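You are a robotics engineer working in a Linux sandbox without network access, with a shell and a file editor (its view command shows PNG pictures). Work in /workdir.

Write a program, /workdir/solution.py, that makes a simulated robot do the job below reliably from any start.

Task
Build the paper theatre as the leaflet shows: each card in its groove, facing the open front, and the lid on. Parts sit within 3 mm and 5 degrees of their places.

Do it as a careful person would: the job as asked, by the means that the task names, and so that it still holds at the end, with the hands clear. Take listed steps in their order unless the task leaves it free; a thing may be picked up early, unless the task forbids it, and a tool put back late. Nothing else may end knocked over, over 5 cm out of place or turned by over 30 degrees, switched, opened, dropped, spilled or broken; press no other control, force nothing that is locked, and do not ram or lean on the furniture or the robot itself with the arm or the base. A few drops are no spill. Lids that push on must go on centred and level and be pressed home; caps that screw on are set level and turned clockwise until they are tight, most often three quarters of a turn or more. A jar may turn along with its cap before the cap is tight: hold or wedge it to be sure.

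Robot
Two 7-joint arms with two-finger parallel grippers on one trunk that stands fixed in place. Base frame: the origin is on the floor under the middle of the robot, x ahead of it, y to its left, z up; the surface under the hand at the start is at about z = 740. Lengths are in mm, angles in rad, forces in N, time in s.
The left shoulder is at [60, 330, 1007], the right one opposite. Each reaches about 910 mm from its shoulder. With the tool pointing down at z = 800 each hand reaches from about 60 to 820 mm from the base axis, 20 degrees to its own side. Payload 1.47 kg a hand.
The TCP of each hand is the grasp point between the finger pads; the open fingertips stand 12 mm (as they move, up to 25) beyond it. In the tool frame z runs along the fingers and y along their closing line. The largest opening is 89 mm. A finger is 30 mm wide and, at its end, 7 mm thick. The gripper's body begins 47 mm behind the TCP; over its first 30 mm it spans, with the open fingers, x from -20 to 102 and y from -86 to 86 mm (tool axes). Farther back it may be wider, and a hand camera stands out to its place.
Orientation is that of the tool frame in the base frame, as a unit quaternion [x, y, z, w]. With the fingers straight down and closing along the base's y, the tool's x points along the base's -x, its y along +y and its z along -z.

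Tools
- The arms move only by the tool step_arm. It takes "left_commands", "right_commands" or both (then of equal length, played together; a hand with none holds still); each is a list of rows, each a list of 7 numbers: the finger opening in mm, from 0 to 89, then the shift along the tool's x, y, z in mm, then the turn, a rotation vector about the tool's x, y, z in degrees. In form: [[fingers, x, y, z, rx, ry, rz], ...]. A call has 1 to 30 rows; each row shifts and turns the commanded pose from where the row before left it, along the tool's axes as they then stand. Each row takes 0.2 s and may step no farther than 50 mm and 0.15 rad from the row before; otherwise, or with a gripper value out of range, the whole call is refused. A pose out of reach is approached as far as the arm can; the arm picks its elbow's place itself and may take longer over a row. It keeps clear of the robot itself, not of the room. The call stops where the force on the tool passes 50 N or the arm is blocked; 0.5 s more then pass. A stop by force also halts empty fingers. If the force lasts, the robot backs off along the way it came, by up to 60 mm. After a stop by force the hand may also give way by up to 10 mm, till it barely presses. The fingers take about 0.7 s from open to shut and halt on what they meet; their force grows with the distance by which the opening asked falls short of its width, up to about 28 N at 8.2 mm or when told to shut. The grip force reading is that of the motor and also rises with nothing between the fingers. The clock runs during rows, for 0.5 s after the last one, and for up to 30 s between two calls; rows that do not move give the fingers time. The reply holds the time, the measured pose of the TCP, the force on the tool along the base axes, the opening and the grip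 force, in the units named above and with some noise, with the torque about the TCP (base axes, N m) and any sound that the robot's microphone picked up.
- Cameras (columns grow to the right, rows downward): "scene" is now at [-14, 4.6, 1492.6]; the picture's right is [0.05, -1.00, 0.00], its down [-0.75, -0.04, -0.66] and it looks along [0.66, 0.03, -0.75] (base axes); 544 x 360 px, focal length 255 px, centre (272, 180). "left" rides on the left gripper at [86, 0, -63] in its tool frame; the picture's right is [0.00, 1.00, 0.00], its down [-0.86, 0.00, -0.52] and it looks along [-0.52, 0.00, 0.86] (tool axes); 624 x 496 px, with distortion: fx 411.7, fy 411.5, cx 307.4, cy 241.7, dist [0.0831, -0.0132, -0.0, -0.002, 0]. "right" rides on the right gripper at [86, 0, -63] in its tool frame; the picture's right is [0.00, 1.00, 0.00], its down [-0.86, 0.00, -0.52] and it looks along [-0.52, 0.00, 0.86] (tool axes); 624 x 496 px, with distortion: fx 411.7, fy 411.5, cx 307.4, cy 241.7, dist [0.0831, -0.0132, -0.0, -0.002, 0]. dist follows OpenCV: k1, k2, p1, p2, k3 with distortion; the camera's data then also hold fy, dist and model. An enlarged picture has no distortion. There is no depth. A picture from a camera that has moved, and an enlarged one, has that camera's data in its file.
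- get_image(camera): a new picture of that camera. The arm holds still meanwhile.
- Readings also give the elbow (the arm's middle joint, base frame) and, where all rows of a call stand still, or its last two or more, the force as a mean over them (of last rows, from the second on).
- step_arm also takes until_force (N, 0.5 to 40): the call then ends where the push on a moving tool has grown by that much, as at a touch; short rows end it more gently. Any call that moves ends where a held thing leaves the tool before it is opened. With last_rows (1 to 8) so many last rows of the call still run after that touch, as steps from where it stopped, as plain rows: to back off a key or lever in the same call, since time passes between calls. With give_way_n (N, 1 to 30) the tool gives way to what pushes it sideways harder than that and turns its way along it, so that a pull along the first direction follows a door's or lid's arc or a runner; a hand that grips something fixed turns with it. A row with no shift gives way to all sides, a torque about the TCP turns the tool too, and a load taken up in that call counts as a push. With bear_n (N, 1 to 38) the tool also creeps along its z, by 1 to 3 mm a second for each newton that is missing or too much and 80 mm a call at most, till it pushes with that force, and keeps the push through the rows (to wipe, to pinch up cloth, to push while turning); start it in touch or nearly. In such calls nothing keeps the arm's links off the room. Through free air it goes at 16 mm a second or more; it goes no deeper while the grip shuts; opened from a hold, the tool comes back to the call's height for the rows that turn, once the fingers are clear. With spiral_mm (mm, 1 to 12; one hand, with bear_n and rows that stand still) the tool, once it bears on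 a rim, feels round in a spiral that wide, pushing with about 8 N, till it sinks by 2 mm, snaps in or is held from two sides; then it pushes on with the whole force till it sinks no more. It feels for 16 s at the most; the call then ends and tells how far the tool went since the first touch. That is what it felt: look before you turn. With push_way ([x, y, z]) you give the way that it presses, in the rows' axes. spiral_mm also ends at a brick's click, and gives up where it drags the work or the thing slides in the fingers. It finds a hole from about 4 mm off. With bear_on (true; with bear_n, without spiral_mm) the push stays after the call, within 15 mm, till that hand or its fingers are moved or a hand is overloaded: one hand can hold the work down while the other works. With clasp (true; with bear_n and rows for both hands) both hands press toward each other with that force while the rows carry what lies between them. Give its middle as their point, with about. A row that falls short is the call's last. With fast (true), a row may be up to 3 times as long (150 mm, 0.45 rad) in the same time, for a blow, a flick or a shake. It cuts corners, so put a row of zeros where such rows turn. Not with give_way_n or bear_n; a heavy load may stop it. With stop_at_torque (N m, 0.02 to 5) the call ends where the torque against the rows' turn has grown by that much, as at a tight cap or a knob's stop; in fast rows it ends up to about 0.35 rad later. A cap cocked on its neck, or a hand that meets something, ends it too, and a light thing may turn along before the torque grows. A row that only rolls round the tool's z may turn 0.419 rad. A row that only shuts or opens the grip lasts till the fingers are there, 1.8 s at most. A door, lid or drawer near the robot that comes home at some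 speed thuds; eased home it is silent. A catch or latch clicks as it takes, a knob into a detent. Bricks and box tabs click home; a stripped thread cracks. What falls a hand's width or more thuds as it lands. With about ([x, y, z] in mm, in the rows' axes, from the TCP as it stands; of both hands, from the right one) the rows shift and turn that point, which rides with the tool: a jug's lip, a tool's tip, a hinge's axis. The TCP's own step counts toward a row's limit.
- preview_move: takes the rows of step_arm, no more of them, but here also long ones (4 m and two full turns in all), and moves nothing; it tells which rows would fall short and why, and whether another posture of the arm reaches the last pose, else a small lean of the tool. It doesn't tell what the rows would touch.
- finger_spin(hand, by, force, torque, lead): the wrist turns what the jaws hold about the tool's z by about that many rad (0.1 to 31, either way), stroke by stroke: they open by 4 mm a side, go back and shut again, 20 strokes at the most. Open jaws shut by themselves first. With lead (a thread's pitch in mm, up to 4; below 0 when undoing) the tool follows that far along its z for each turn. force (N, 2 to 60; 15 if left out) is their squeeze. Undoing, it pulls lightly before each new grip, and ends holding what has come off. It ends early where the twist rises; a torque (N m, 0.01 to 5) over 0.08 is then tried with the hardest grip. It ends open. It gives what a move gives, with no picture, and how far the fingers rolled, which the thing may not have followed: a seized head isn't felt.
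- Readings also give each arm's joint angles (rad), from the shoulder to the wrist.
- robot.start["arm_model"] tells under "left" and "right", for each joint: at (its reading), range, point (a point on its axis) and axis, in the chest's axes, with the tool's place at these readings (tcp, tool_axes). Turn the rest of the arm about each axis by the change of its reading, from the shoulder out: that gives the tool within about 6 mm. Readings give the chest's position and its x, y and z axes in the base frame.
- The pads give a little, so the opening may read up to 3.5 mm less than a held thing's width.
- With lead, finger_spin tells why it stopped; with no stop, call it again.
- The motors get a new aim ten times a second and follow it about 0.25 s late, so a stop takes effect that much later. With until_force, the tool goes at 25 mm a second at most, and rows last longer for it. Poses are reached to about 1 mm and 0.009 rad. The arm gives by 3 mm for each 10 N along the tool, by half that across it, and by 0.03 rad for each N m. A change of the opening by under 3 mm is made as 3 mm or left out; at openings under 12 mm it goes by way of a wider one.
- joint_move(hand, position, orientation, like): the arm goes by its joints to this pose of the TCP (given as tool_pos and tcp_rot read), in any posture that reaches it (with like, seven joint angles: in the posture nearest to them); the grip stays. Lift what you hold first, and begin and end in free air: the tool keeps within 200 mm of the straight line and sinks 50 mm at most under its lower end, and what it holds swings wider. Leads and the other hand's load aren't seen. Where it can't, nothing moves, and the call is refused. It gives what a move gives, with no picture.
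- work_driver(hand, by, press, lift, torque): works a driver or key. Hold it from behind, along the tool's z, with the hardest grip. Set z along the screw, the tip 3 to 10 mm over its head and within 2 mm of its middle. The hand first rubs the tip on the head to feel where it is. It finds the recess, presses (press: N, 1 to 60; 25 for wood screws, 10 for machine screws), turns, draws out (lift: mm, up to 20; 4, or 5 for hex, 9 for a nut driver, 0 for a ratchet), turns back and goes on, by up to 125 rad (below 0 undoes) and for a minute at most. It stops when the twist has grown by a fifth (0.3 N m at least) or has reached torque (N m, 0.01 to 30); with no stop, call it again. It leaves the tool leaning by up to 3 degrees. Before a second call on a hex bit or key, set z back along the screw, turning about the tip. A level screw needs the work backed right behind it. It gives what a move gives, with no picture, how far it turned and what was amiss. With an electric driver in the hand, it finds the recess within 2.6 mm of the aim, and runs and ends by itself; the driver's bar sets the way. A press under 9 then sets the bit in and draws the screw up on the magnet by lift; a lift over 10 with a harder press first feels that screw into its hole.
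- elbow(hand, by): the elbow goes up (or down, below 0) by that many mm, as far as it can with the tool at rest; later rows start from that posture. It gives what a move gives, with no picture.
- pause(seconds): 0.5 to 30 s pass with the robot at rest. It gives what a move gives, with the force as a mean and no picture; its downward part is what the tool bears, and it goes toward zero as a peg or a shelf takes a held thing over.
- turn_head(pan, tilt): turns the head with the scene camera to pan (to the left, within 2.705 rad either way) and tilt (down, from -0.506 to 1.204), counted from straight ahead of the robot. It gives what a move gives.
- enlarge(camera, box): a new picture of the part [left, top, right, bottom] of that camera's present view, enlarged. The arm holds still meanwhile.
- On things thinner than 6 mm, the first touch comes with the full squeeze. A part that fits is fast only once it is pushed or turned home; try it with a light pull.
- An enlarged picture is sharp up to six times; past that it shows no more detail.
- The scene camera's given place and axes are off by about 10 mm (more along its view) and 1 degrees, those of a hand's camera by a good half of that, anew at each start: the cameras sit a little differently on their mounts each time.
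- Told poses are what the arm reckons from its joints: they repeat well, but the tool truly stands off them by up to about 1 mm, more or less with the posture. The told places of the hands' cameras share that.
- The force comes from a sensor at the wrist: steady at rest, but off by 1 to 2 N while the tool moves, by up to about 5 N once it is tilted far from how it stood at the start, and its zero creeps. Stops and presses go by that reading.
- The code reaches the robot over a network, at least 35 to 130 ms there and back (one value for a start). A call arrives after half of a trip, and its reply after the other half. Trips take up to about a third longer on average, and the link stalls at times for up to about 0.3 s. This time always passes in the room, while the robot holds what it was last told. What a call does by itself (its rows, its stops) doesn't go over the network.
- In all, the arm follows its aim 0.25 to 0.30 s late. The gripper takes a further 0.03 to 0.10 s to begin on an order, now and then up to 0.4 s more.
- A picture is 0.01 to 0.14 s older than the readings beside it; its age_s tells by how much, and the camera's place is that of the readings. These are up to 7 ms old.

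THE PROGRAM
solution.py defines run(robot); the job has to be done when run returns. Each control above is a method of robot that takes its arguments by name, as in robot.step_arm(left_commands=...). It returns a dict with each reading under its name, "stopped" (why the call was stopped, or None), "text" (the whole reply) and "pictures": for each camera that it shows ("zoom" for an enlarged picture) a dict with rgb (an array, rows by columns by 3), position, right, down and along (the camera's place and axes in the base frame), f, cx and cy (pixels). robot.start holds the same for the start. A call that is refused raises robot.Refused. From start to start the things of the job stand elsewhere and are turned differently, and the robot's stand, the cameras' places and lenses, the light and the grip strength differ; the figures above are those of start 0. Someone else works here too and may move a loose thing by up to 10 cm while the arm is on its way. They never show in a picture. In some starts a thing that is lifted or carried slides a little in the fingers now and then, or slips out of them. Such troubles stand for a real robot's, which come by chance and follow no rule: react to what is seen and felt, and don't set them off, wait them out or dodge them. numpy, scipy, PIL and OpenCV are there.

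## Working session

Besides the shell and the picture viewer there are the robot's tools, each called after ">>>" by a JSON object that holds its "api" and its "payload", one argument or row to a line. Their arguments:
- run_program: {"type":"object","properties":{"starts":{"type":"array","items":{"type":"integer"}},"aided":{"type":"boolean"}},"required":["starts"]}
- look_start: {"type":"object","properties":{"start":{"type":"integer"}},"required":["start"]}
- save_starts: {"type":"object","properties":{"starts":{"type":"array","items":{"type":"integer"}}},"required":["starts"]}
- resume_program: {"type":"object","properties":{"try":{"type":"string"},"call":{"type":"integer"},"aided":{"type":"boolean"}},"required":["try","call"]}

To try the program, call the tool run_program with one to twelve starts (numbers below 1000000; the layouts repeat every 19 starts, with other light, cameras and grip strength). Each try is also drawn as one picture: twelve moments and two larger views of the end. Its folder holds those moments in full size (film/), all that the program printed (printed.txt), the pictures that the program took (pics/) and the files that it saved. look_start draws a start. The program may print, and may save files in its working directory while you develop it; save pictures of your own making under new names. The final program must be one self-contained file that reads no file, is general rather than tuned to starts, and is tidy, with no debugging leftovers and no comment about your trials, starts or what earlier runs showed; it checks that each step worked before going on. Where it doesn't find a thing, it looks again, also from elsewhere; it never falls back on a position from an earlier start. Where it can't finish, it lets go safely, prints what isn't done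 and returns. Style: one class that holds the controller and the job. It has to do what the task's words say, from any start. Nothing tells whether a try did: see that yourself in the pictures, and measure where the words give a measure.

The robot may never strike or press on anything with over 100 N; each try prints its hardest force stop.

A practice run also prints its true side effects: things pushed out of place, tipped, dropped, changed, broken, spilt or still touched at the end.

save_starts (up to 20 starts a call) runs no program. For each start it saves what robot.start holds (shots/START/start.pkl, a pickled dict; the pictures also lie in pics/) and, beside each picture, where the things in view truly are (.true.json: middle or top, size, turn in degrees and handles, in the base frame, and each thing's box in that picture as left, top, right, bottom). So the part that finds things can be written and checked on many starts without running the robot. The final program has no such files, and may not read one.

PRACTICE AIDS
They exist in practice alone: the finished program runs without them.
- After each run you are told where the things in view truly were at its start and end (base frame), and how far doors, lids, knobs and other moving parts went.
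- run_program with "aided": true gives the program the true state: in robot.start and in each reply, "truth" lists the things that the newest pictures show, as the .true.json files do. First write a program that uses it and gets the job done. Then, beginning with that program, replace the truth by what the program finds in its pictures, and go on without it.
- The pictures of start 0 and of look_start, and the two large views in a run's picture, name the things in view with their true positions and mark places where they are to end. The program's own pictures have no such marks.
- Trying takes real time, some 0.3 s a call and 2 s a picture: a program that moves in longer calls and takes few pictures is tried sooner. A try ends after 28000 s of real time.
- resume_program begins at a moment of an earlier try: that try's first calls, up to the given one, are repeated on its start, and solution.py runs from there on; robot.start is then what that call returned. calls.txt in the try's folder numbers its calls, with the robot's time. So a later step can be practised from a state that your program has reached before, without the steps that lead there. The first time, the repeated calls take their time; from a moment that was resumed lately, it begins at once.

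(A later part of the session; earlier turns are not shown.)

```bash
cd /workdir/dev; cat p2_models.py
```

```text
# The kit, in mm. Every part's x runs along its width, y to its back and z up.
# The case's origin is under its middle, a card's in its middle, the lid's on its top face.
ORDER = ["sky", "mountain", "pine", "cottage", "orchard", "fence", "arch"]
CASE_X, CASE_Y, CASE_Z = 68.6, 55.95, 102.7
WALL_X, WALL_Y, RIB_X, FLOOR = 60.85, 50.1, 56.15, 12.0
GROOVES = [42.0 - 15.0 * i for i in range(7)]
CARD = np.array([60.0, 0.75, 45.0])
LID_X, LID_Y, LID_PLATE, LID_HEIGHT, KNOB = 72.5, 59.7, 4.0, 12.0, 22.0
LID_PLAY = 0.8
LID_HOME = frame(UP * (CASE_Z + LID_PLATE))
PAPER_X, PAPER_Y = 66.5, 53.7
ROSES = [(-50, 31), (10, 42), (-21, -15), (-46, -27), (-6, -33), (23, -23), (22, -38),
         (44, -34), (51, -15)]
BOARD_X, BOARD_Y, BOARD, STAND = 140.0, 150.0, 6.0, 12.0
STANDS = {"big set": {"mountain": (70, -42), "pine": (-70, 39), "orchard": (-70, -116), "arch": (70, 116)},
          "small set": {"sky": (70, 114), "cottage": (75, 19), "fence": (-65, 64)}}
FINGERTIP, PINCH, DEEP = 25.0, 20.0, 10.0
PUSH_GAP, SLACK = 40.0, 5.0
TRAVEL = TABLE + 235.0

# The floor plan on which grasps and slides are tried, and the robot's own body in it.
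PLAN_LOW, PLAN_SIZE, CELL = np.array([-200.0, -800.0]), (650, 950), 2.0
BODY = [((-300, -485, 0), (185, 485, TABLE + 25)), ((-300, -480, 0), (10, 480, 1500)),
        ((0, 230, 0), (160, 430, 1100)), ((0, -430, 0), (160, -230, 1100))]

# What tells a card's top and front: a colour, places (x, z) that have it, places that lack it.
MARKS = {"sky": ("fence", [(26, 20), (29, 15), (-38, 22), (-24, 14), (45, 26)], [(-26, -20), (38, -22)]),
         "mountain": ("mountain", [(-22, 1), (-18, 4), (-14, 7)], [(22, 4), (17, 6), (-30, 22), (25, 22)]),
         "pine": ("pine", [(-13, -14), (-13, -8), (45, -14), (45, -5)], [(13, -14), (-45, -12), (13, 26)]),
         "cottage": ("cottage", [(10, 1), (20, -7), (23, -11)], [(-10, 1), (-20, -6), (-23, -14), (0, 28)]),
         "orchard": ("orchard", [(-42, 3), (-34, 23), (-48, 17)], [(42, 3), (34, 20), (46, 17)]),
         "fence": ("fence", [(-20, -28), (-14, -28)], [(20, -28), (14, -28), (20, 28), (-14, 28)]),
         "arch": ("rose", [(-46, 31), (46, 31), (-36, 36), (36, 36)], [(-46, -31), (46, -31)])}

# Colours as (log red/green, log blue/green).
COLOURS = {"sky": (-0.31, 0.55), "mountain": (0.32, 0.55), "pine": (-0.85, -0.01),
           "cottage": (1.2, 0.23), "orchard": (-0.51, -0.45), "fence": (0.2, -1.07),
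           "rose": (1.05, 0.2), "wood": (0.15, -0.27)}

# How far a pose may be off, in its own axes: three shifts in mm and three turns in degrees.
FIXED = np.full(6, 1e-3)
STANDING = np.array([15, 15, 0.4, 0.2, 0.2, 8])
ROUGH = np.array([15, 15, 8, 1.5, 1.5, 8])
LEANING = np.array([15, 15, 1, 2.5, 0.5, 8])
PINCHED = np.array([5, 1, 5, 1, 4, 1])
SLOTTED = np.array([0.05, 0.2, 5, 0.1, 1, 0.1])
FALLEN = np.array([6, 6, 6, 6, 6, 6])
BY_KNOB = np.array([4, 4, 5, 4, 4, 5])
UNKNOWN_MOUNT = np.array([8, 8, 10, 0.8, 0.8, 0.8])
KNOWN_MOUNT = np.array([3, 3, 3, 0.3, 0.3, 0.3])


def line(start, end, count):
    return np.linspace(start, end, 2 * count + 1)[1::2]


def edge_model(edges, **rest):
    """Samples edges given as (start, end, samples, way to the side with more of the tone)."""
    points = np.vstack([line(a, b, count) for a, b, count, _ in edges])
    counts = [edge[2] for edge in edges]
    along = np.repeat([np.subtract(b, a) / norm(np.subtract(b, a)) for a, b, _, _ in edges], counts, 0)
    toward = np.repeat([np.zeros(3) if edge[3] is None else edge[3] for edge in edges], counts, 0)
    return {"points": points, "along": along, "toward": toward, "channels": np.eye(3), **rest}


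def case_model():
    x, y, z = CASE_X, CASE_Y, CASE_Z
    edges = [((-x, y, z), (x, y, z), 14, None), ((-WALL_X, WALL_Y, z), (WALL_X, WALL_Y, z), 14, None),
             ((-x, y, 0), (x, y, 0), 10, None), ((-x, -y, 0), (x, -y, 0), 10, None),
             ((-RIB_X, -y, FLOOR), (RIB_X, -y, FLOOR), 8, None),
             ((-RIB_X, WALL_Y, FLOOR), (RIB_X, WALL_Y, FLOOR), 6, None)]
    boxes = [((-x, WALL_Y, 0), (x, y, z)), ((-x, -y, 0), (x, y, FLOOR))]
    fine, rib_top, taper = [], z - 0.8, z - 6.0
    for s in (-1, 1):
        edges += [((s * x, -y, z), (s * x, y, z), 14, None), ((s * x, -y, 0), (s * x, y, 0), 10, None),
                  ((s * WALL_X, -y, z), (s * WALL_X, WALL_Y, z), 14, None),
                  ((s * x, -y, 0), (s * x, -y, z), 10, None), ((s * x, y, 0), (s * x, y, z), 10, None),
                  ((s * RIB_X, -y, FLOOR), (s * RIB_X, -y, taper), 8, None),
                  ((s * x, -y, z), (s * WALL_X, -y, z), 2, None)]
        boxes += [np.sort([(s * WALL_X, -y, 0), (s * x, y, z)], 0),
                  np.sort([(s * RIB_X, -y, 0), (s * x, y, taper)], 0)]
        for groove in GROOVES:
            for e in (-1, 1):
                slot, mouth = groove + 1.23 * e, groove + 3.26 * e
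                edges.append(((s * RIB_X, slot, FLOOR), (s * RIB_X, slot, taper), 3, (0, e, 0)))
                fine.append(((s * RIB_X, mouth, rib_top), (s * WALL_X, mouth, rib_top), 1, (0, e, 0)))
            if groove != GROOVES[-1]:
                fine.append(((s * RIB_X, groove - 4, rib_top), (s * RIB_X, groove - 11, rib_top), 1, None))
    model = edge_model(edges + fine, boxes=boxes, tone="light", full=0.35)
    model["bold"] = np.abs(model["toward"]).sum(1) == 0
    return model


def slab_model(half, middle, counts, outward, **rest):
    """A box that shows by its outline; outward is 1 where the tone lies outside it, else -1."""
    edges, faces = [], []
    for axis, count in enumerate(counts):
        along, first, second = np.roll(np.eye(3), -axis, 0)
        for a, b in ((-1, -1), (-1, 1), (1, -1), (1, 1)):
            out = a * first + b * second
            edges.append((middle + (out - along) * half, middle + (out + along) * half, count, out * outward))
            faces += [(a * first, b * second)] * count
    return edge_model(edges, faces=np.array(faces), **rest)


def rectangle(x, y, count):
    corners = [(-x, -y, 0), (x, -y, 0), (x, y, 0), (-x, y, 0)]
    return np.vstack([line(corners[i - 1], corners[i], count) for i in range(4)])


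def board_model(stands):
    half = np.array([BOARD_X, BOARD_Y, BOARD / 2])
    middles = [np.array([x, y, BOARD + STAND / 2]) for x, y in stands.values()]
    boxes = [(UP * half - half, UP * half + half)] + [(m - (31, 9, STAND / 2), m + (31, 9, STAND / 2)) for m in middles]
    probes = [("wood", rectangle(BOARD_X + 12, BOARD_Y + 12, 10), 1.0),
              ("wood", rectangle(BOARD_X - 12, BOARD_Y - 12, 10), -1.0)]
    return slab_model(half, UP * half, (24, 24, 1), 1, boxes=boxes, tone="wood", probes=probes, full=0.7)


def card_model(name, in_stand):
    bars = [line((-58, 0, 39), (58, 0, 39), 10)]
    around = [line((-58, 0, 53), (58, 0, 53), 10)]
    for s in (-1, 1):
        bars += [line((s * 56, 0, -44), (s * 56, 0, 36), 8), line((s * 36, 0, -41), (s * 58, 0, -41), 2)]
        around += [line((s * 67, 0, -40), (s * 67, 0, 45), 8), line((s * 36, 0, -53), (s * 58, 0, -53), 2)]
    window = np.vstack([line((-42, 0, z), (42, 0, z), 6) for z in (-15, 0, 15)])
    probes = [(name, np.vstack(bars), 1.0), (name, np.vstack(around), -0.7)]
    if name == "sky":
        probes = [(name, np.vstack(bars + [window]), 1.0), (name, np.vstack(around), -1.0)]
    if name == "arch":
        probes = [(name, np.vstack(bars), 1.3), (name, np.vstack(around), -0.65), (name, window, -0.65),
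                  ("rose", np.array([(-46, 0, 32), (46, 0, 32)]), 0.4)]
    boxes = [(-CARD, CARD)]
    if in_stand:
        boxes.append(((-31, -9, -46), (31, 9, -33)))
        probes += [("wood", line((-28, -7, -35), (28, -7, -35), 6), 0.5),
                   ("wood", line((-28, -26, -45), (28, -26, -45), 6), -0.5)]
    return slab_model(CARD, 0, (14, 1, 12), -1, boxes=boxes, tone=name, probes=probes,
                      full=0.9 if in_stand else 0.55)


def lid_model():
    edges = []
    for s in (-1, 1):
        edges += [((s * PAPER_X, -PAPER_Y, 0), (s * PAPER_X, PAPER_Y, 0), 24, (s, 0, 0)),
                  ((-PAPER_X, s * PAPER_Y, 0), (PAPER_X, s * PAPER_Y, 0), 28, (0, s, 0))]
    roses = np.c_[ROSES, np.zeros(len(ROSES))]
    bare = np.array([(-25, 35, 0), (-25, 15, 0), (30, 20, 0), (50, 35, 0), (50, 12, 0), (-52, 2, 0)])
    rim = np.vstack([line(a, b, 5) for a, b, _, _ in edges])
    probes = [("rose", roses, 1.0), ("rose", bare, -1.0),
              ("wood", rim * 1.05, 0.3), ("wood", rim * 0.93, -0.3)]
    boxes = [((-LID_X, -LID_Y, -LID_HEIGHT), (LID_X, LID_Y, 0)), ((-12, -12, 0), (12, 12, KNOB + 1))]
    return edge_model(edges, boxes=boxes, tone="warm", probes=probes, full=1.05,
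                      channels=np.array([[1.0], [0.0], [-1.0]]))


def fingertip(opening):
    """How far the fingertips stand beyond the tool's point."""
    return FINGERTIP - 0.0021 * (opening - 15.0) ** 2


def gripper_boxes(opening):
    half, tip = opening / 2, fingertip(opening)
    boxes = [((-40, -45, -200), (40, 45, -47))]
    for s in (-1, 1):
        boxes += [np.sort([(-17, s * half, -50), (17, s * (half + 9), tip + 1)], 0),
                  np.sort([(-17, s * half, -50), (17, s * (half + 18), tip - 14)], 0),
                  np.sort([(-19, s * half, -60), (19, s * (half + 30), tip - 40)], 0)]
    return boxes


def project(view, points):
    """Pixels of points given in the camera's frame."""
    depth = np.maximum(points[..., 2], 1.0)
    x, y = points[..., 0] / depth, points[..., 1] / depth
    k1, k2, p1, p2, k3 = view["dist"]
    r = np.minimum(x * x + y * y, 2.0)
    gain = 1 + r * (k1 + r * (k2 + r * k3))
    bent = [x * gain + 2 * p1 * x * y + p2 * (r + 2 * x * x), y * gain + p1 * (r + 2 * y * y) + 2 * p2 * x * y]
    return np.stack(bent, -1) * view["focal"] + view["centre"]


def sample(image, pixels):
    grid = pixels.reshape(len(pixels), -1, 2).astype(np.float32)
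    values = cv2.remap(image, grid, None, cv2.INTER_LINEAR)
    return values.reshape(pixels.shape[:-1] + image.shape[2:])


def hidden(points, eye, boxes):
    """Which points the boxes hide from the eye."""
    rays = (eye - points)[:, None] + 1e-9
    boxes = np.asarray(boxes, float)
    low = (boxes[:, 0] + 0.25 - points[:, None]) / rays
    high = (boxes[:, 1] - 0.25 - points[:, None]) / rays
    enter, leave = np.minimum(low, high).max(2), np.maximum(low, high).min(2)
    return ((enter < leave) & (leave > 0) & (enter < 1)).any(1)


def white_balance(view):
    """Gains that give the table's wood its usual colour; None where too little of it shows."""
    table = np.mgrid[300:800:10, -450:650:10, TABLE:TABLE + 1].reshape(3, -1).T
    logs = np.log(sample(view["image"], project(view, carry(inv(view["told"]), table))) + 8)
    casts = (logs - logs[:, [1]] - (0.14, 0, -0.23))[logs[:, 1] > 4.2]
    if len(casts) < 600:
        return None
    alike = norm(casts[::10, None] - casts, axis=2) < 0.05
    common_and_warm = alike.sum(1) * np.exp(casts[::10] @ (1.5, 0, -1.5))
    return np.exp(-np.median(casts[alike[common_and_warm.argmax()]], 0))


def tone(view, name):
    """A picture of how much each pixel has of a colour or quality."""
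    if name not in view["tones"]:
        image = view["image"]
        logs = np.log(image + 8)
        red, blue = logs[..., 0] - logs[..., 1], logs[..., 2] - logs[..., 1]
        if name == "light":
            result = logs[..., 1]
        elif name == "warm":
            result = (image[..., 0] - image[..., 2]) / 100
        elif name == "arch":
            bright = np.clip((logs[..., 1] - np.median(logs[..., 1]) + 0.6) / 0.9, 0, 1)
            result = bright * np.clip(2.4 - np.hypot(red, blue) / 0.11, 0, 1)
        elif name == "white":
            wooden = (tone(view, "wood") > 0.5) & (image[..., 1] > 70)
            off = [value - (np.median(value[wooden]) if wooden.any() else usual)
                   for value, usual in ((red, 0.14), (blue, -0.23), (logs[..., 1], 5.0))]
            result = np.clip(2.5 - np.hypot((off[0] + 0.125) / 0.022, (off[1] - 0.2) / 0.04), 0, 1) * (off[2] > -0.6)
            result[image.min(2) > 230] = 1
        else:
            size = norm(COLOURS[name])
            a, b = np.array(COLOURS[name]) / size
            depth, off = (red * a + blue * b) / size, red * b - blue * a
            result = np.clip(depth / 0.3 - 1.2, 0, 1) * np.exp(-(off / 0.24) ** 4)
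        view["tones"][name] = result.astype(np.float32)
    return view["tones"][name]


def edge_field(view, blur):
    """Strength and doubled direction of the edges between wooden surfaces and their ground."""
    light = tone(view, "light")
    dx, dy = (cv2.Sobel(light, cv2.CV_32F, *order) / 8 for order in ((1, 0), (0, 1)))
    power = cv2.GaussianBlur(dx * dx + dy * dy, (0, 0), 1.0) + 0.015 ** 2
    field = np.dstack([dx * dx - dy * dy, 2 * dx * dy]) / power[..., None]
    wooden = cv2.dilate(cv2.GaussianBlur(tone(view, "wood"), (0, 0), 1.5), np.ones((5, 5)))
    return cv2.GaussianBlur(field * wooden[..., None], (0, 0), blur) * blur ** 0.5


def find_edges(view, model, pixels, normals, polarity, reach):
    """Offset along each normal to the likeliest edge within reach, and that edge's weight."""
    steps = np.arange(-reach - 2, reach + 2.01, 0.5)
    tangents = normals[:, ::-1] * (1, -1)
    grid = (pixels[:, None, None] + steps[:, None, None] * normals[:, None, None]
            + np.linspace(-2.5, 2.5, 5)[:, None] * tangents[:, None, None])
    profile = sample(view["image"], grid).mean(2) @ model["channels"]
    slope = norm(profile[:, 2:] - profile[:, :-2], axis=2)[:, 1:-1]
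    shade = sample(tone(view, model["tone"]), grid).mean(2)
    agrees = ((shade[:, 4:] - shade[:, :-4]) * polarity[:, None] > 0.02) | (polarity == 0)[:, None]
    steps, middle = steps[3:-3], slope[:, 1:-1]
    peak = (middle >= slope[:, :-2]) & (middle > slope[:, 2:]) & agrees[:, 1:-1] & (middle > 2)
    score = peak * np.minimum(middle, 10 + 0.15 * middle) * np.exp(-1.5 * (steps / reach) ** 2)
    rows, best = np.arange(len(pixels)), score.argmax(1)
    before, top, after = (slope[rows, best + i] for i in range(3))
    offset = steps[best] + 0.25 * (before - after) / np.minimum(before - 2 * top + after, -1e-6)
    found = score.max(1) > 0
    return np.where(found, offset, 0.0), found * np.minimum(top / 8, 1)


def colour_distance(view, name):
    """Each pixel's distance from a card's colour, in radians; below zero inside that colour."""
    mask = (tone(view, "white" if name == "arch" else name) > 0.45).astype(np.uint8)
    mask = cv2.morphologyEx(mask, cv2.MORPH_OPEN, np.ones((3, 3)))
    outside, inside = (cv2.distanceTransform(part, cv2.DIST_L2, 5) for part in (1 - mask, mask))
    return np.clip(outside - inside, -200, 200) / view["focal"][0]


def fit_outline(field, low, step, seeds):
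    """Card poses whose outlines lie where a distance on a grid is zero, the best first."""
    random = np.random.default_rng(0)
    outline = np.vstack([card_ring(0, 9), card_ring(-7, 4)])

    def cost(places, turns):
        cells = (places[..., None, :] + outline @ turns.swapaxes(-1, -2) - low) / step
        cells = np.clip(cells + 0.5, 0, np.array(field.shape) - 1).astype(int)
        gaps = field[cells[..., 0], cells[..., 1], cells[..., 2]]
        return np.abs(gaps[..., :36]).mean(-1) + np.clip(4 - gaps[..., 36:], 0, 8).mean(-1)

    turns = Rotation.random(4000, random_state=1).as_matrix()
    places = seeds[random.integers(len(seeds), size=4000)] - turns[:, :, 0] * random.uniform(-60, 60, (4000, 1))
    places -= turns[:, :, 2] * CARD[2]
    for reach, count in zip(np.geomspace(16, 1, 36), np.geomspace(600, 30, 36).astype(int)):
        chosen = np.argsort(cost(places, turns))[:count]
        noise = random.normal(size=(count, 24, 6)) * random.uniform(0, reach, (count, 24, 1))
        noise[:, 0] = 0
        swings = Rotation.from_rotvec(noise[..., 3:].reshape(-1, 3) / 50).as_matrix().reshape(count, 24, 3, 3)
        places, turns = places[chosen, None] + noise[..., :3], swings @ turns[chosen, None]
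        best = np.arange(count), cost(places, turns).argmin(1)
        places, turns = places[best], turns[best]
    poses = np.tile(np.eye(4), (len(places), 1, 1))
    poses[:, :3, :3], poses[:, :3, 3] = turns, places
    return poses[np.argsort(cost(places, turns))]


@cache
def hand_outline(opening):
    """Points on the hand's surface, with the layer of the relief that each is tried against."""
    half, tip = opening / 2, fingertip(opening)
    knuckle = 51 + 0.55 * opening - 0.0017 * opening ** 2
    finger = [(half, tip), (half + 3.3, tip), (half + 6.5, tip), (half + 13.5, tip - 8.5),
              (half, tip - 20), (half + 13.5, tip - 25), (half + 17, tip - 44)]
    fine = [(x, s * y, z) for x in np.linspace(-15, 15, 6) for s in (-1, 1) for y, z in finger]
    fine += [(x, y, tip) for x in (-15, 0, 15) for y in np.linspace(-half, half, 7)[1:-1]]
    coarse = [(0, s * y, z) for s in (-1, 1)
              for y, z in np.linspace((half + 20, tip - 50), (knuckle - 5, tip - 64 - opening / 8), 3)]
    coarse += [(0, s * (knuckle - 8), -68) for s in (-1, 1)]
    coarse += [(x, y, z) for y in np.linspace(-44, 44, 6)
               for x, z in ((-16, -50), (2, -50), (20, -50), (-28, -95), (28, -95), (-28, -120), (28, -120))]
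    coarse += [(x, y, z) for y in (-15, 15)
               for x, z in ((-54, -86), (-54, -118), (46, -105), (64, -85), (82, -66), (100, -76))]
    coarse += [(x, y, z) for x, y in product((-32, 32), repeat=2) for z in (-150, -190, -230, -280)]
    coarse += [(x, y, z) for x, y in ((45, 0), (0, 45), (-45, 0), (0, -45)) for z in (-130, -170, -210, -250)]
    return np.array(fine + coarse, np.float32), np.repeat([0, 1], [len(fine), len(coarse)])


def relief_of(solids):
    """Heights over the floor plan, as a fine and a coarse layer, of solids given as (pose, boxes)."""
    heights = np.zeros(PLAN_SIZE, np.float32)
    blocks = [carry(pose, list(product(*np.transpose(box)))) for pose, boxes in solids for box in boxes]
    for corners in sorted(blocks, key=lambda corners: corners[:, 2].max()):
        cells = np.round((corners[:, 1::-1] - PLAN_LOW[::-1]) * 16 / CELL).astype(np.int32)
        cv2.fillConvexPoly(heights, cv2.convexHull(cells), float(corners[:, 2].max()), shift=4)
    return np.array([cv2.dilate(heights, cv2.getStructuringElement(cv2.MORPH_ELLIPSE, (size, size))) + lift
                     for size, lift in ((3, 0), (13, 8))])


def height_at(relief, points, layers=0):
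    cells = np.clip((points[..., :2] - PLAN_LOW) / CELL + 0.5, 0, np.array(PLAN_SIZE) - 1).astype(int)
    return relief[layers, cells[..., 0], cells[..., 1]]


def headroom(relief, poses, points, layers=0):
    """How far the lowest of some points, carried by each of the poses, stays over the relief."""
    points = points @ poses[..., :3, :3].swapaxes(-1, -2) + poses[..., None, :3, 3]
    return (points[..., 2] - height_at(relief, points, layers)).min(-1)


def card_ring(inset, count):
    """Points round a card, that far inside its outline."""
    return rectangle(CARD[0] - inset, CARD[2] - inset, count)[:, [0, 2, 1]]


def heading(way):
    return np.degrees(np.arctan2(way[1], way[0]))


def settled(relief, place, yaw):
    """The pose in which a card comes to rest when it is laid flat over a place."""
    points = carry(upright(place, yaw), np.mgrid[-56:56:13j, -41:41:10j, :1].reshape(3, -1).T)
    points[:, 2] = height_at(relief, points)
    planes = ConvexHull([*points, (*place[:2], -100)]).equations
    planes = planes[planes[:, 2] > 0.01]
    heights = -(planes[:, :2] @ place[:2] + planes[:, 3]) / planes[:, 2]
    flat = upright((*place[:2], heights.min() + CARD[1]), yaw) @ frame(turn=(90, 0, 0))
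    return turned(flat, np.degrees(np.cross(UP, planes[heights.argmin(), :3])))


def card_edge(edge):
    """The middle of a card's top (0) or further edges, with x along the edge and z outward."""
    return frame(turn=(0, 90 * edge, 0)) @ frame((0, 0, CARD[0 if edge % 2 else 2]))


def edge_hold(edge, flip, offset=0.0, skew=0.0, bend=0.0, depth=PINCH, aside=0.0):
    """The tool on a card's edge: skewed within the card's plane, bent out of it, tips at a depth."""
    return (card_edge(edge) @ frame((offset, 0, 0), (0, skew, 0)) @ frame(turn=(-bend, 0, 0))
            @ pointing_down((0, aside, FINGERTIP - depth), flip))


def card_holds():
    """The ways to take a fallen card. A pinch takes an edge between the pads.

    A scoop puts one pad under a raised edge or corner, at an angle to the card.
    """
    holds = []
    for edge, flip in product(range(4), (0, 180)):
        half = CARD[2 if edge % 2 else 0]
        jaws = [(*jaw, depth) for jaw in ((14, 0), (28, 0), (28, -12), (28, 12)) for depth in (PINCH, 8)]
        for offset, skew, (opening, bend, depth) in product(
                np.linspace(10 - half, half - 10, 9), (-40, -20, 0, 20, 40), jaws + [(14, -20, 6), (14, 20, 6)]):
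            cost = abs(offset) / 4 + abs(skew) / 2 + 2 * abs(bend) + (28 - opening) / 2 + 3 * (PINCH - depth)
            holds.append(Hold(cost, opening, depth, 0, edge_hold(edge, flip, offset, skew, bend, depth)))
        spots = [(offset, 0) for offset in np.linspace(-half, half, 11)]
        spots += [(end * half, end * skew) for end in (-1, 1) for skew in (22, 45)]
        for (offset, skew), bend, depth in product(spots, range(12, 48, 5), (14, 10, 7, 5, 3)):
            if depth >= DEEP or (abs(offset) < half - 15 and depth * np.sin(np.radians(bend)) > 1.9):
                cost = 40 + abs(offset) * 3 / depth + abs(skew) / 2 + bend + 200 / depth
                opening = 24 if depth * np.tan(np.radians(bend)) > 11 else 18
                pose = edge_hold(edge, flip, offset, skew, bend, depth, opening / 2 - 0.5)
                holds.append(Hold(cost, opening, depth, CARD[0 if edge % 2 else 2] * 2, pose))
    return holds
```

```bash
cd /workdir/dev; cat p3_ctrl.py p4_vision.py
```

```text
class Theatre:
    """The controller and the job.

    A step that another try may mend raises RuntimeError; LookupError means that nothing is left to try.
    """

    def __init__(self, robot):
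        self.robot = robot
        self.state = robot.start
        self.opening = {hand: OPEN for hand in SIDE}
        self.aim = {hand: self.tool(hand) for hand in SIDE}
        self.arm = {hand: self.measure_arm(hand) for hand in SIDE}
        self.mount = {camera: np.eye(4) for camera in ("scene", *SIDE)}
        self.gains = dict.fromkeys(self.mount)
        self.models = {"case": case_model(), "lid": lid_model()}
        for name in ORDER:
            self.models[name] = card_model(name, in_stand=False)
            self.models["standing " + name] = card_model(name, in_stand=True)
        for board, stands in STANDS.items():
            self.models[board] = board_model(stands)
        self.all_holds = card_holds()
        self.sure_holds = [hold for hold in self.all_holds if hold.depth >= DEEP or not hold.scoop]
        self.overview, self.tiles = None, []
        self.place = {}
        self.waiting = list(ORDER)
        self.table, self.edge_places = upright((BODY[0][1][0], 0, TABLE), 0), None
        self.last_seen = None
        self.tried, self.strokes, self.visited, self.route = [], [], [], []

    @contextmanager
    def trying(self):
        """Ends a try at a step where it goes wrong in a way that another try may mend."""
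        try:
            yield
        except RuntimeError as trouble:
            print(f"Trying again, as {trouble}.")

    # ------------------------------------------------------------------ arms

    def measure_arm(self, hand):
        """Shoulder, greatest stretch, and the wrist's place behind and beside the tool."""
        model = self.robot.start["arm_model"][hand]
        points, axis = np.array(model["point"]), np.array(model["axis"][6])
        wrist = points[5] - model["tcp"]
        return {"shoulder": points[1] + self.robot.start["chest position"],
                "stretch": norm(points[3] - points[1]) + norm(points[4] - points[3]),
                "behind": abs(wrist @ axis), "beside": norm(np.cross(wrist, axis))}

    def tool(self, hand):
        pose = frame(self.state[hand + "_tool_pos"])
        pose[:3, :3] = Rotation.from_quat(self.state[hand + "_tcp_rot"]).as_matrix()
        return pose

    def spare_reach(self, hand, pose):
        arm, axis = self.arm[hand], pose[..., :3, 2]
        line = pose[..., :3, 3] - arm["behind"] * axis - arm["shoulder"]
        across = norm(np.cross(line, axis), axis=-1) - arm["beside"]
        return arm["stretch"] - 13.0 - np.hypot((line * axis).sum(-1), across)

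    def can_reach(self, hand, poses):
        """Which poses are neither too far off nor too near the shoulder, and within the roll's range."""
        line = poses[..., :3, 3] - self.arm[hand]["shoulder"]
        wrist = (line - self.arm[hand]["behind"] * poses[..., :3, 2])[..., :2]
        facing = (poses[..., :2, 0] * wrist).sum(-1) / norm(wrist, axis=-1)
        return ((self.spare_reach(hand, poses) > 0) & (facing > -0.94)
                & (np.minimum(norm(wrist, axis=-1), norm(line[..., :2], axis=-1)) > 235))

    def leaned(self, hand, pose, outward=None, about=None):
        """The pose with the wrist leaned toward the shoulder just as far as reach asks."""
        if outward is None:
            outward = pose[:3, 3] - self.arm[hand]["shoulder"]
        axis = np.cross(outward, UP)
        for lean in np.arange(0.0, 45.0, 0.5):
            trial = turned(pose, axis / norm(axis) * lean, about)
            if self.spare_reach(hand, trial) >= 0:
                return trial
        raise RuntimeError(f"a place is out of the {hand} arm's reach")

    def split(self, hand, pose):
        """Position, tilt, yaw and wrist roll; the yaw is counted on through the roll's range."""
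        axis = np.cross(-UP, pose[:3, 2])
        tilt = axis / max(norm(axis), 1e-9) * np.degrees(np.arccos(np.clip(-pose[2, 2], -1, 1)))
        line = pose[:3, 3] - self.arm[hand]["shoulder"]
        bearing = heading(line)
        roll = wrap(yaw_of(turned(pose, -tilt)) - bearing - 180.0)
        return np.r_[pose[:3, 3], tilt, bearing + 180.0 + roll], roll

    def rows(self, hand, poses, step, turn=8.0):
        """Rows of step_arm that lead through the poses."""
        last = self.aim[hand]
        start, roll = self.split(hand, last)
        joint = SIDE[hand] * np.degrees(self.state[hand + "_joint angles"][6])
        start[6] += 360.0 * round((joint - roll) / 360.0)
        rows = []
        for pose in poses:
            end = self.split(hand, pose)[0]
            if abs(wrap(end[6] - start[6])) < 20:
                end[6] = start[6] + wrap(end[6] - start[6])
            way = end - start
            count = int(np.ceil(max(norm(way[:3]) / step, (norm(way[3:6]) + abs(way[6])) / turn, 1)))
            for i in range(1, count + 1):
                at = start + way * i / count
                here = turned(pointing_down(at[:3], at[6]), at[3:6])
                change = inv(last) @ here
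                rows.append([self.opening[hand], *change[:3, 3], *turn_of(change)])
                last = here
            start = end
        return rows

    def play(self, hand, rows, **options):
        for first in range(0, len(rows), 30):
            part = [[float(value) for value in row] for row in rows[first:first + 30]]
            self.state = self.robot.step_arm(**{hand + "_commands": part}, **options)
            if self.state["stopped"]:
                return False
        return True

    def still(self, hand, count=2):
        return [[self.opening[hand], 0, 0, 0, 0, 0, 0]] * count

    def track(self, hand, aim):
        """Notes the commanded pose, which lies within the arm's resolution of the measured one."""
        tool = self.tool(hand)
        self.aim[hand] = shifted(turned(tool, np.clip(turn_of(aim @ inv(tool)), -0.33, 0.33)),
                                 np.clip(aim[:3, 3] - tool[:3, 3], -0.65, 0.65))

    def move(self, hand, *poses, step=40.0, until=None):
        """Goes through the poses; False where a touch or a loss ended the move early."""
        options = {"until_force": until} if until else {}
        carrying = self.holds(hand)
        arrived = self.play(hand, self.rows(hand, poses, step) + self.still(hand), **options)
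        if not arrived:
            self.rest()
        self.track(hand, poses[-1])
        if carrying:
            self.last_seen = self.tool(hand)[:3, 3]
        if arrived and not until and (apart(poses[-1], self.tool(hand)) > (8, 3)).any():
            raise RuntimeError(f"the {hand} arm fell short of its aim")
        return arrived

    def rest(self, seconds=0.5):
        self.state = self.robot.pause(seconds=seconds)

    def grip(self, hand, opening):
        self.opening[hand] = opening
        self.play(hand, self.still(hand, 4))
        self.track(hand, self.aim[hand])
        return self.state[hand + "_finger_gap"]

    def holds(self, hand):
        return self.opening[hand] == 0 and self.state[hand + "_finger_gap"] > 0.5

    def load(self, hand):
        return -self.state[hand + "_wrist_force"][2]

    def let_go(self, hand):
        """Lowers what a hand holds until it rests, opens the fingers and draws back."""
        if self.holds(hand):
            drop = max(self.aim[hand][2, 3] - TABLE - FINGERTIP, 0)
            self.move(hand, shifted(self.aim[hand], -drop * UP), step=5, until=4)
        if self.opening[hand] == 0:
            self.grip(hand, self.state[hand + "_finger_gap"] + 18)
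        self.move(hand, self.leaned(hand, self.aim[hand] @ frame((0, 0, -35))), step=10)

    def empty_hands(self):
        for hand in filter(self.holds, SIDE):
            self.let_go(hand)

    def parking(self, hand):
        return pointing_down((540, 500 * SIDE[hand], TABLE + 290), 90 * SIDE[hand])

    def unfold(self, hand):
        """From any posture to the parking place, with the elbow up and the wrist mid-range."""
        pose = self.parking(hand)
        try:
            self.state = self.robot.joint_move(
                hand=hand, position=pose[:3, 3].tolist(),
                orientation=Rotation.from_matrix(pose[:3, :3]).as_quat().tolist(),
                like=[-0.25, 0.15, -0.1, 1.75, 0.0, 1.25, -1.9])
        except self.robot.Refused:
            pass
        self.track(hand, pose)
        self.move(hand, pose)

    # --------------------------------------------------------------- cameras

    def view(self, camera, picture):
        told = frame(picture["position"])
        axes = np.column_stack([picture[axis] for axis in ("right", "down", "along")])
        told[:3, :3] = Rotation.from_matrix(axes).as_matrix()
        view = {"camera": camera, "told": told, "tones": {},
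                "image": cv2.GaussianBlur(picture["rgb"].astype(np.float32), (0, 0), 0.7),
                "focal": np.array([picture["f"], picture.get("fy", picture["f"])]),
                "centre": np.array([picture["cx"], picture["cy"]]) - 0.5,
                "dist": picture.get("dist", np.zeros(5)),
                "grippers": [(self.tool(hand), gripper_boxes(self.state[hand + "_finger_gap"]))
                             for hand in SIDE]}
        if self.gains[camera] is None:
            self.gains[camera] = white_balance(view)
        if self.gains[camera] is not None:
            view["image"] *= self.gains[camera]
        return view

    def look(self, camera):
        return self.view(camera, self.robot.get_image(camera=camera)["pictures"][camera])

    def eye(self, view):
        return view["told"] @ self.mount[view["camera"]]

    def zoom(self, point, width):
        """The scene camera's enlarged view of a field that wide around a point."""
        local = carry(inv(self.eye(self.overview)), point)
        size = np.array(self.overview["image"].shape[1::-1])
        half = size / size[0] * min(width / 2 * self.overview["focal"][0] / local[2], size[0] / 2)
        middle = np.clip(project(self.overview, local), half, size - half)
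        box = [int(round(value)) for value in (*(middle - half), *(middle + half))]
        return self.view("scene", self.robot.enlarge(camera="scene", box=box)["pictures"]["zoom"])

    def unhidden(self, view, eye, points, things):
        """Which points are not hidden by the things or by the grippers."""
        solids = [(at, self.models[thing]["boxes"]) for thing, at in things] + view["grippers"]
        return ~np.any([hidden(carry(inv(at), points), carry(inv(at), eye[:3, 3]), boxes)
                        for at, boxes in solids], 0)

    def scan(self, view, name, guess, span, step, turns, axes, screens):
        """Scores shifts along two axes and turns about the third; gives the peaks, the best first."""
        model, seen = self.models[name], inv(self.eye(view))
        blur = max(0.45 * step * view["focal"][0] / norm(carry(seen, guess[:3, 3])), 1.0)
        line_up = np.arange(-span, span + 0.01, step)
        shifts = np.stack(np.meshgrid(line_up, line_up), -1).reshape(-1, 2) @ axes[:, :2].T
        moved = (shifts @ seen[:3, :3].T).astype(np.float32)[:, None]
        probes = model.get("probes")
        maps = ([cv2.GaussianBlur(tone(view, colour), (0, 0), blur) for colour, _, _ in probes]
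                if probes else edge_field(view, blur))
        results = []
        for turn in turns:
            pose = turned(guess, axes[:, 2] * turn)
            local = seen @ pose
            if probes:
                score = sum(weight * sample(image, project(view, carry(local, points) + moved)).mean(1)
                            for image, (_, points, weight) in zip(maps, probes))
            else:
                shown = self.unhidden(view, self.eye(view), carry(pose, model["points"]), [(name, pose), *screens])
                chosen = np.flatnonzero(shown & (model["bold"] | (blur < 2.5)))[::2]
                if len(chosen) < 8:
                    continue
                points = carry(local, model["points"][chosen])
                way = project(view, points + model["along"][chosen] @ local[:3, :3].T) - project(view, points)
                angle = 2 * np.arctan2(way[:, 1], way[:, 0])
                wanted = -np.column_stack([np.cos(angle), np.sin(angle)])
                score = (sample(maps, project(view, points + moved)) * wanted).sum(2).mean(1)
            square = score.reshape(len(line_up), -1)
            peaks = np.flatnonzero(square >= cv2.dilate(square, np.ones((5, 5))))
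            results += [(score[i], shifted(pose, shifts[i])) for i in peaks[np.argsort(-score[peaks])[:5]]]
        return sorted(results, key=lambda result: -result[0])

    def locate(self, view, name, guess, span, swing, spread, lifts=(0,), axes=np.eye(3), screens=()):
        """Looks for a part within span mm and swing degrees of a guess.

        Gives how sure the find is, from 0 to 1, and the pose that fits the picture best.
        """
        step, tries = (8.0, 30 if name == "case" else 4) if span > 60 else (4.0, 3)
        turns = np.linspace(-swing, swing, 2 * int(np.ceil(swing / (7.5 if swing > 30 else 5.0))) + 1)
        found = self.scan(view, name, guess, 0, 2.0, [0], axes, screens)
        for lift in lifts:
            picked = []
            for _, pose in self.scan(view, name, shifted(guess, axes[:, 2] * lift), span, step, turns, axes, screens):
                if len(picked) < tries and all((apart(other, pose) > (15, 16)).any() for other in picked):
                    picked.append(pose)
                    found += self.scan(view, name, pose, step + 2, 2.0, range(-6, 7, 2), axes, screens)[:1]
        found = sorted(found, key=lambda result: -result[0])[:4 + len(lifts)]
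        best = 0.0, guess
        for (score, pose), reaches in product(found, ((8, 5, 3, 2), (4, 3, 3, 2))):
            if score > 0.65 * found[0][0]:
                (pose,), (share,), _ = self.fit([view], [(name, pose, spread)], reaches=reaches, screens=screens)
                sure = share * min(score / self.models[name]["full"], 1.0)
                best = max(best, (sure, pose), key=lambda result: result[0])
        return best

    def match(self, view, eye, name, pose, things, reach):
        """Pairs the part's edge samples that should be in sight with edges in the picture."""
        model, local = self.models[name], inv(eye) @ pose
        points = model["points"]
        pixels = project(view, carry(local, points))
        shown = ((pixels > reach + 4) & (pixels < np.array(view["image"].shape[1::-1]) - reach - 5)).all(1)
        shown &= self.unhidden(view, eye, carry(pose, points), things)
        if "faces" in model:
            facing = np.einsum("nfk,nk->nf", model["faces"], inv(local)[:3, 3] - points) > 0
            shown &= facing[:, 0] != facing[:, 1]
        if not shown.any():
            return None
        points, pixels = points[shown], pixels[shown]
        normals = (project(view, carry(local, points + model["along"][shown])) - pixels)[:, ::-1] * (-1, 1)
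        normals /= norm(normals, axis=1, keepdims=True) + 1e-9
        toward = project(view, carry(local, points + model["toward"][shown])) - pixels
        offset, weight = find_edges(view, model, pixels, normals, np.sign((toward * normals).sum(1)), reach)
        return points, pixels + offset[:, None] * normals, normals, weight

    def fit(self, views, parts, loose=None, reaches=(8, 5, 3, 2), screens=()):
        """Fits parts, given as (name, pose, spread), and the cameras' mounts to the views' edges.

        Gives the poses, the share of each part's edges that were found, and the mounts.
        Screens are further (name, pose) that only hide things; loose is the mounts' spread.
        """
        cameras = sorted({view["camera"] for view in views})
        origins = [pose for _, pose, _ in parts] + [self.mount[camera] for camera in cameras]
        spread = np.concatenate([spread for _, _, spread in parts]
                                + [(loose or {}).get(camera, FIXED) for camera in cameras])
        change = np.zeros(len(spread))

        def placed(values):
            return [origin @ frame(v[:3], v[3:]) for origin, v in zip(origins, values.reshape(-1, 6))]

        def eye_of(view, poses):
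            return view["told"] @ poses[len(parts) + cameras.index(view["camera"])]

        def misses(values):
            poses = placed(values)
            return np.concatenate([
                ((project(view, carry(inv(eye_of(view, poses)) @ poses[i], points)) - pixels) * normals).sum(1)
                for view, i, (points, pixels, normals, _) in pairs])

        for reach in reaches:
            poses = placed(change)
            things = [(part[0], pose) for part, pose in zip(parts, poses)] + list(screens)
            pairs = [(view, i, self.match(view, eye_of(view, poses), part[0], poses[i], things, reach))
                     for view in views for i, part in enumerate(parts)]
            pairs = [pair for pair in pairs if pair[2] is not None]
            if not pairs:
                return origins[:len(parts)], [0.0] * len(parts), self.mount
            strength = np.concatenate([pair[2][3] for pair in pairs])
            miss = misses(change)
            slopes = np.column_stack([(misses(change + nudge) - miss) / 0.01
                                      for nudge in np.eye(len(change)) * 0.01])
            step = np.zeros(len(change))
            for scale in (0.5 * reach, 0.35 * reach, 0.25 * reach, 0.25 * reach):
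                weight = strength / (1 + ((miss + slopes @ step) / scale) ** 2) ** 2 / 0.5
                step = -np.linalg.solve(slopes.T @ (slopes * weight[:, None]) + np.diag(spread ** -2.0),
                                        slopes.T @ (miss * weight) + change / spread ** 2)
            change += step
        good = (np.abs(misses(change)) < 1.2) & (strength > 0)
        owner = np.concatenate([np.full(len(pair[2][3]), pair[1]) for pair in pairs])
        shares = [good[owner == i].sum() / max((owner == i).sum(), 20) for i in range(len(parts))]
        poses = placed(change)
        return poses[:len(parts)], shares, {**self.mount, **dict(zip(cameras, poses[len(parts):]))}
```

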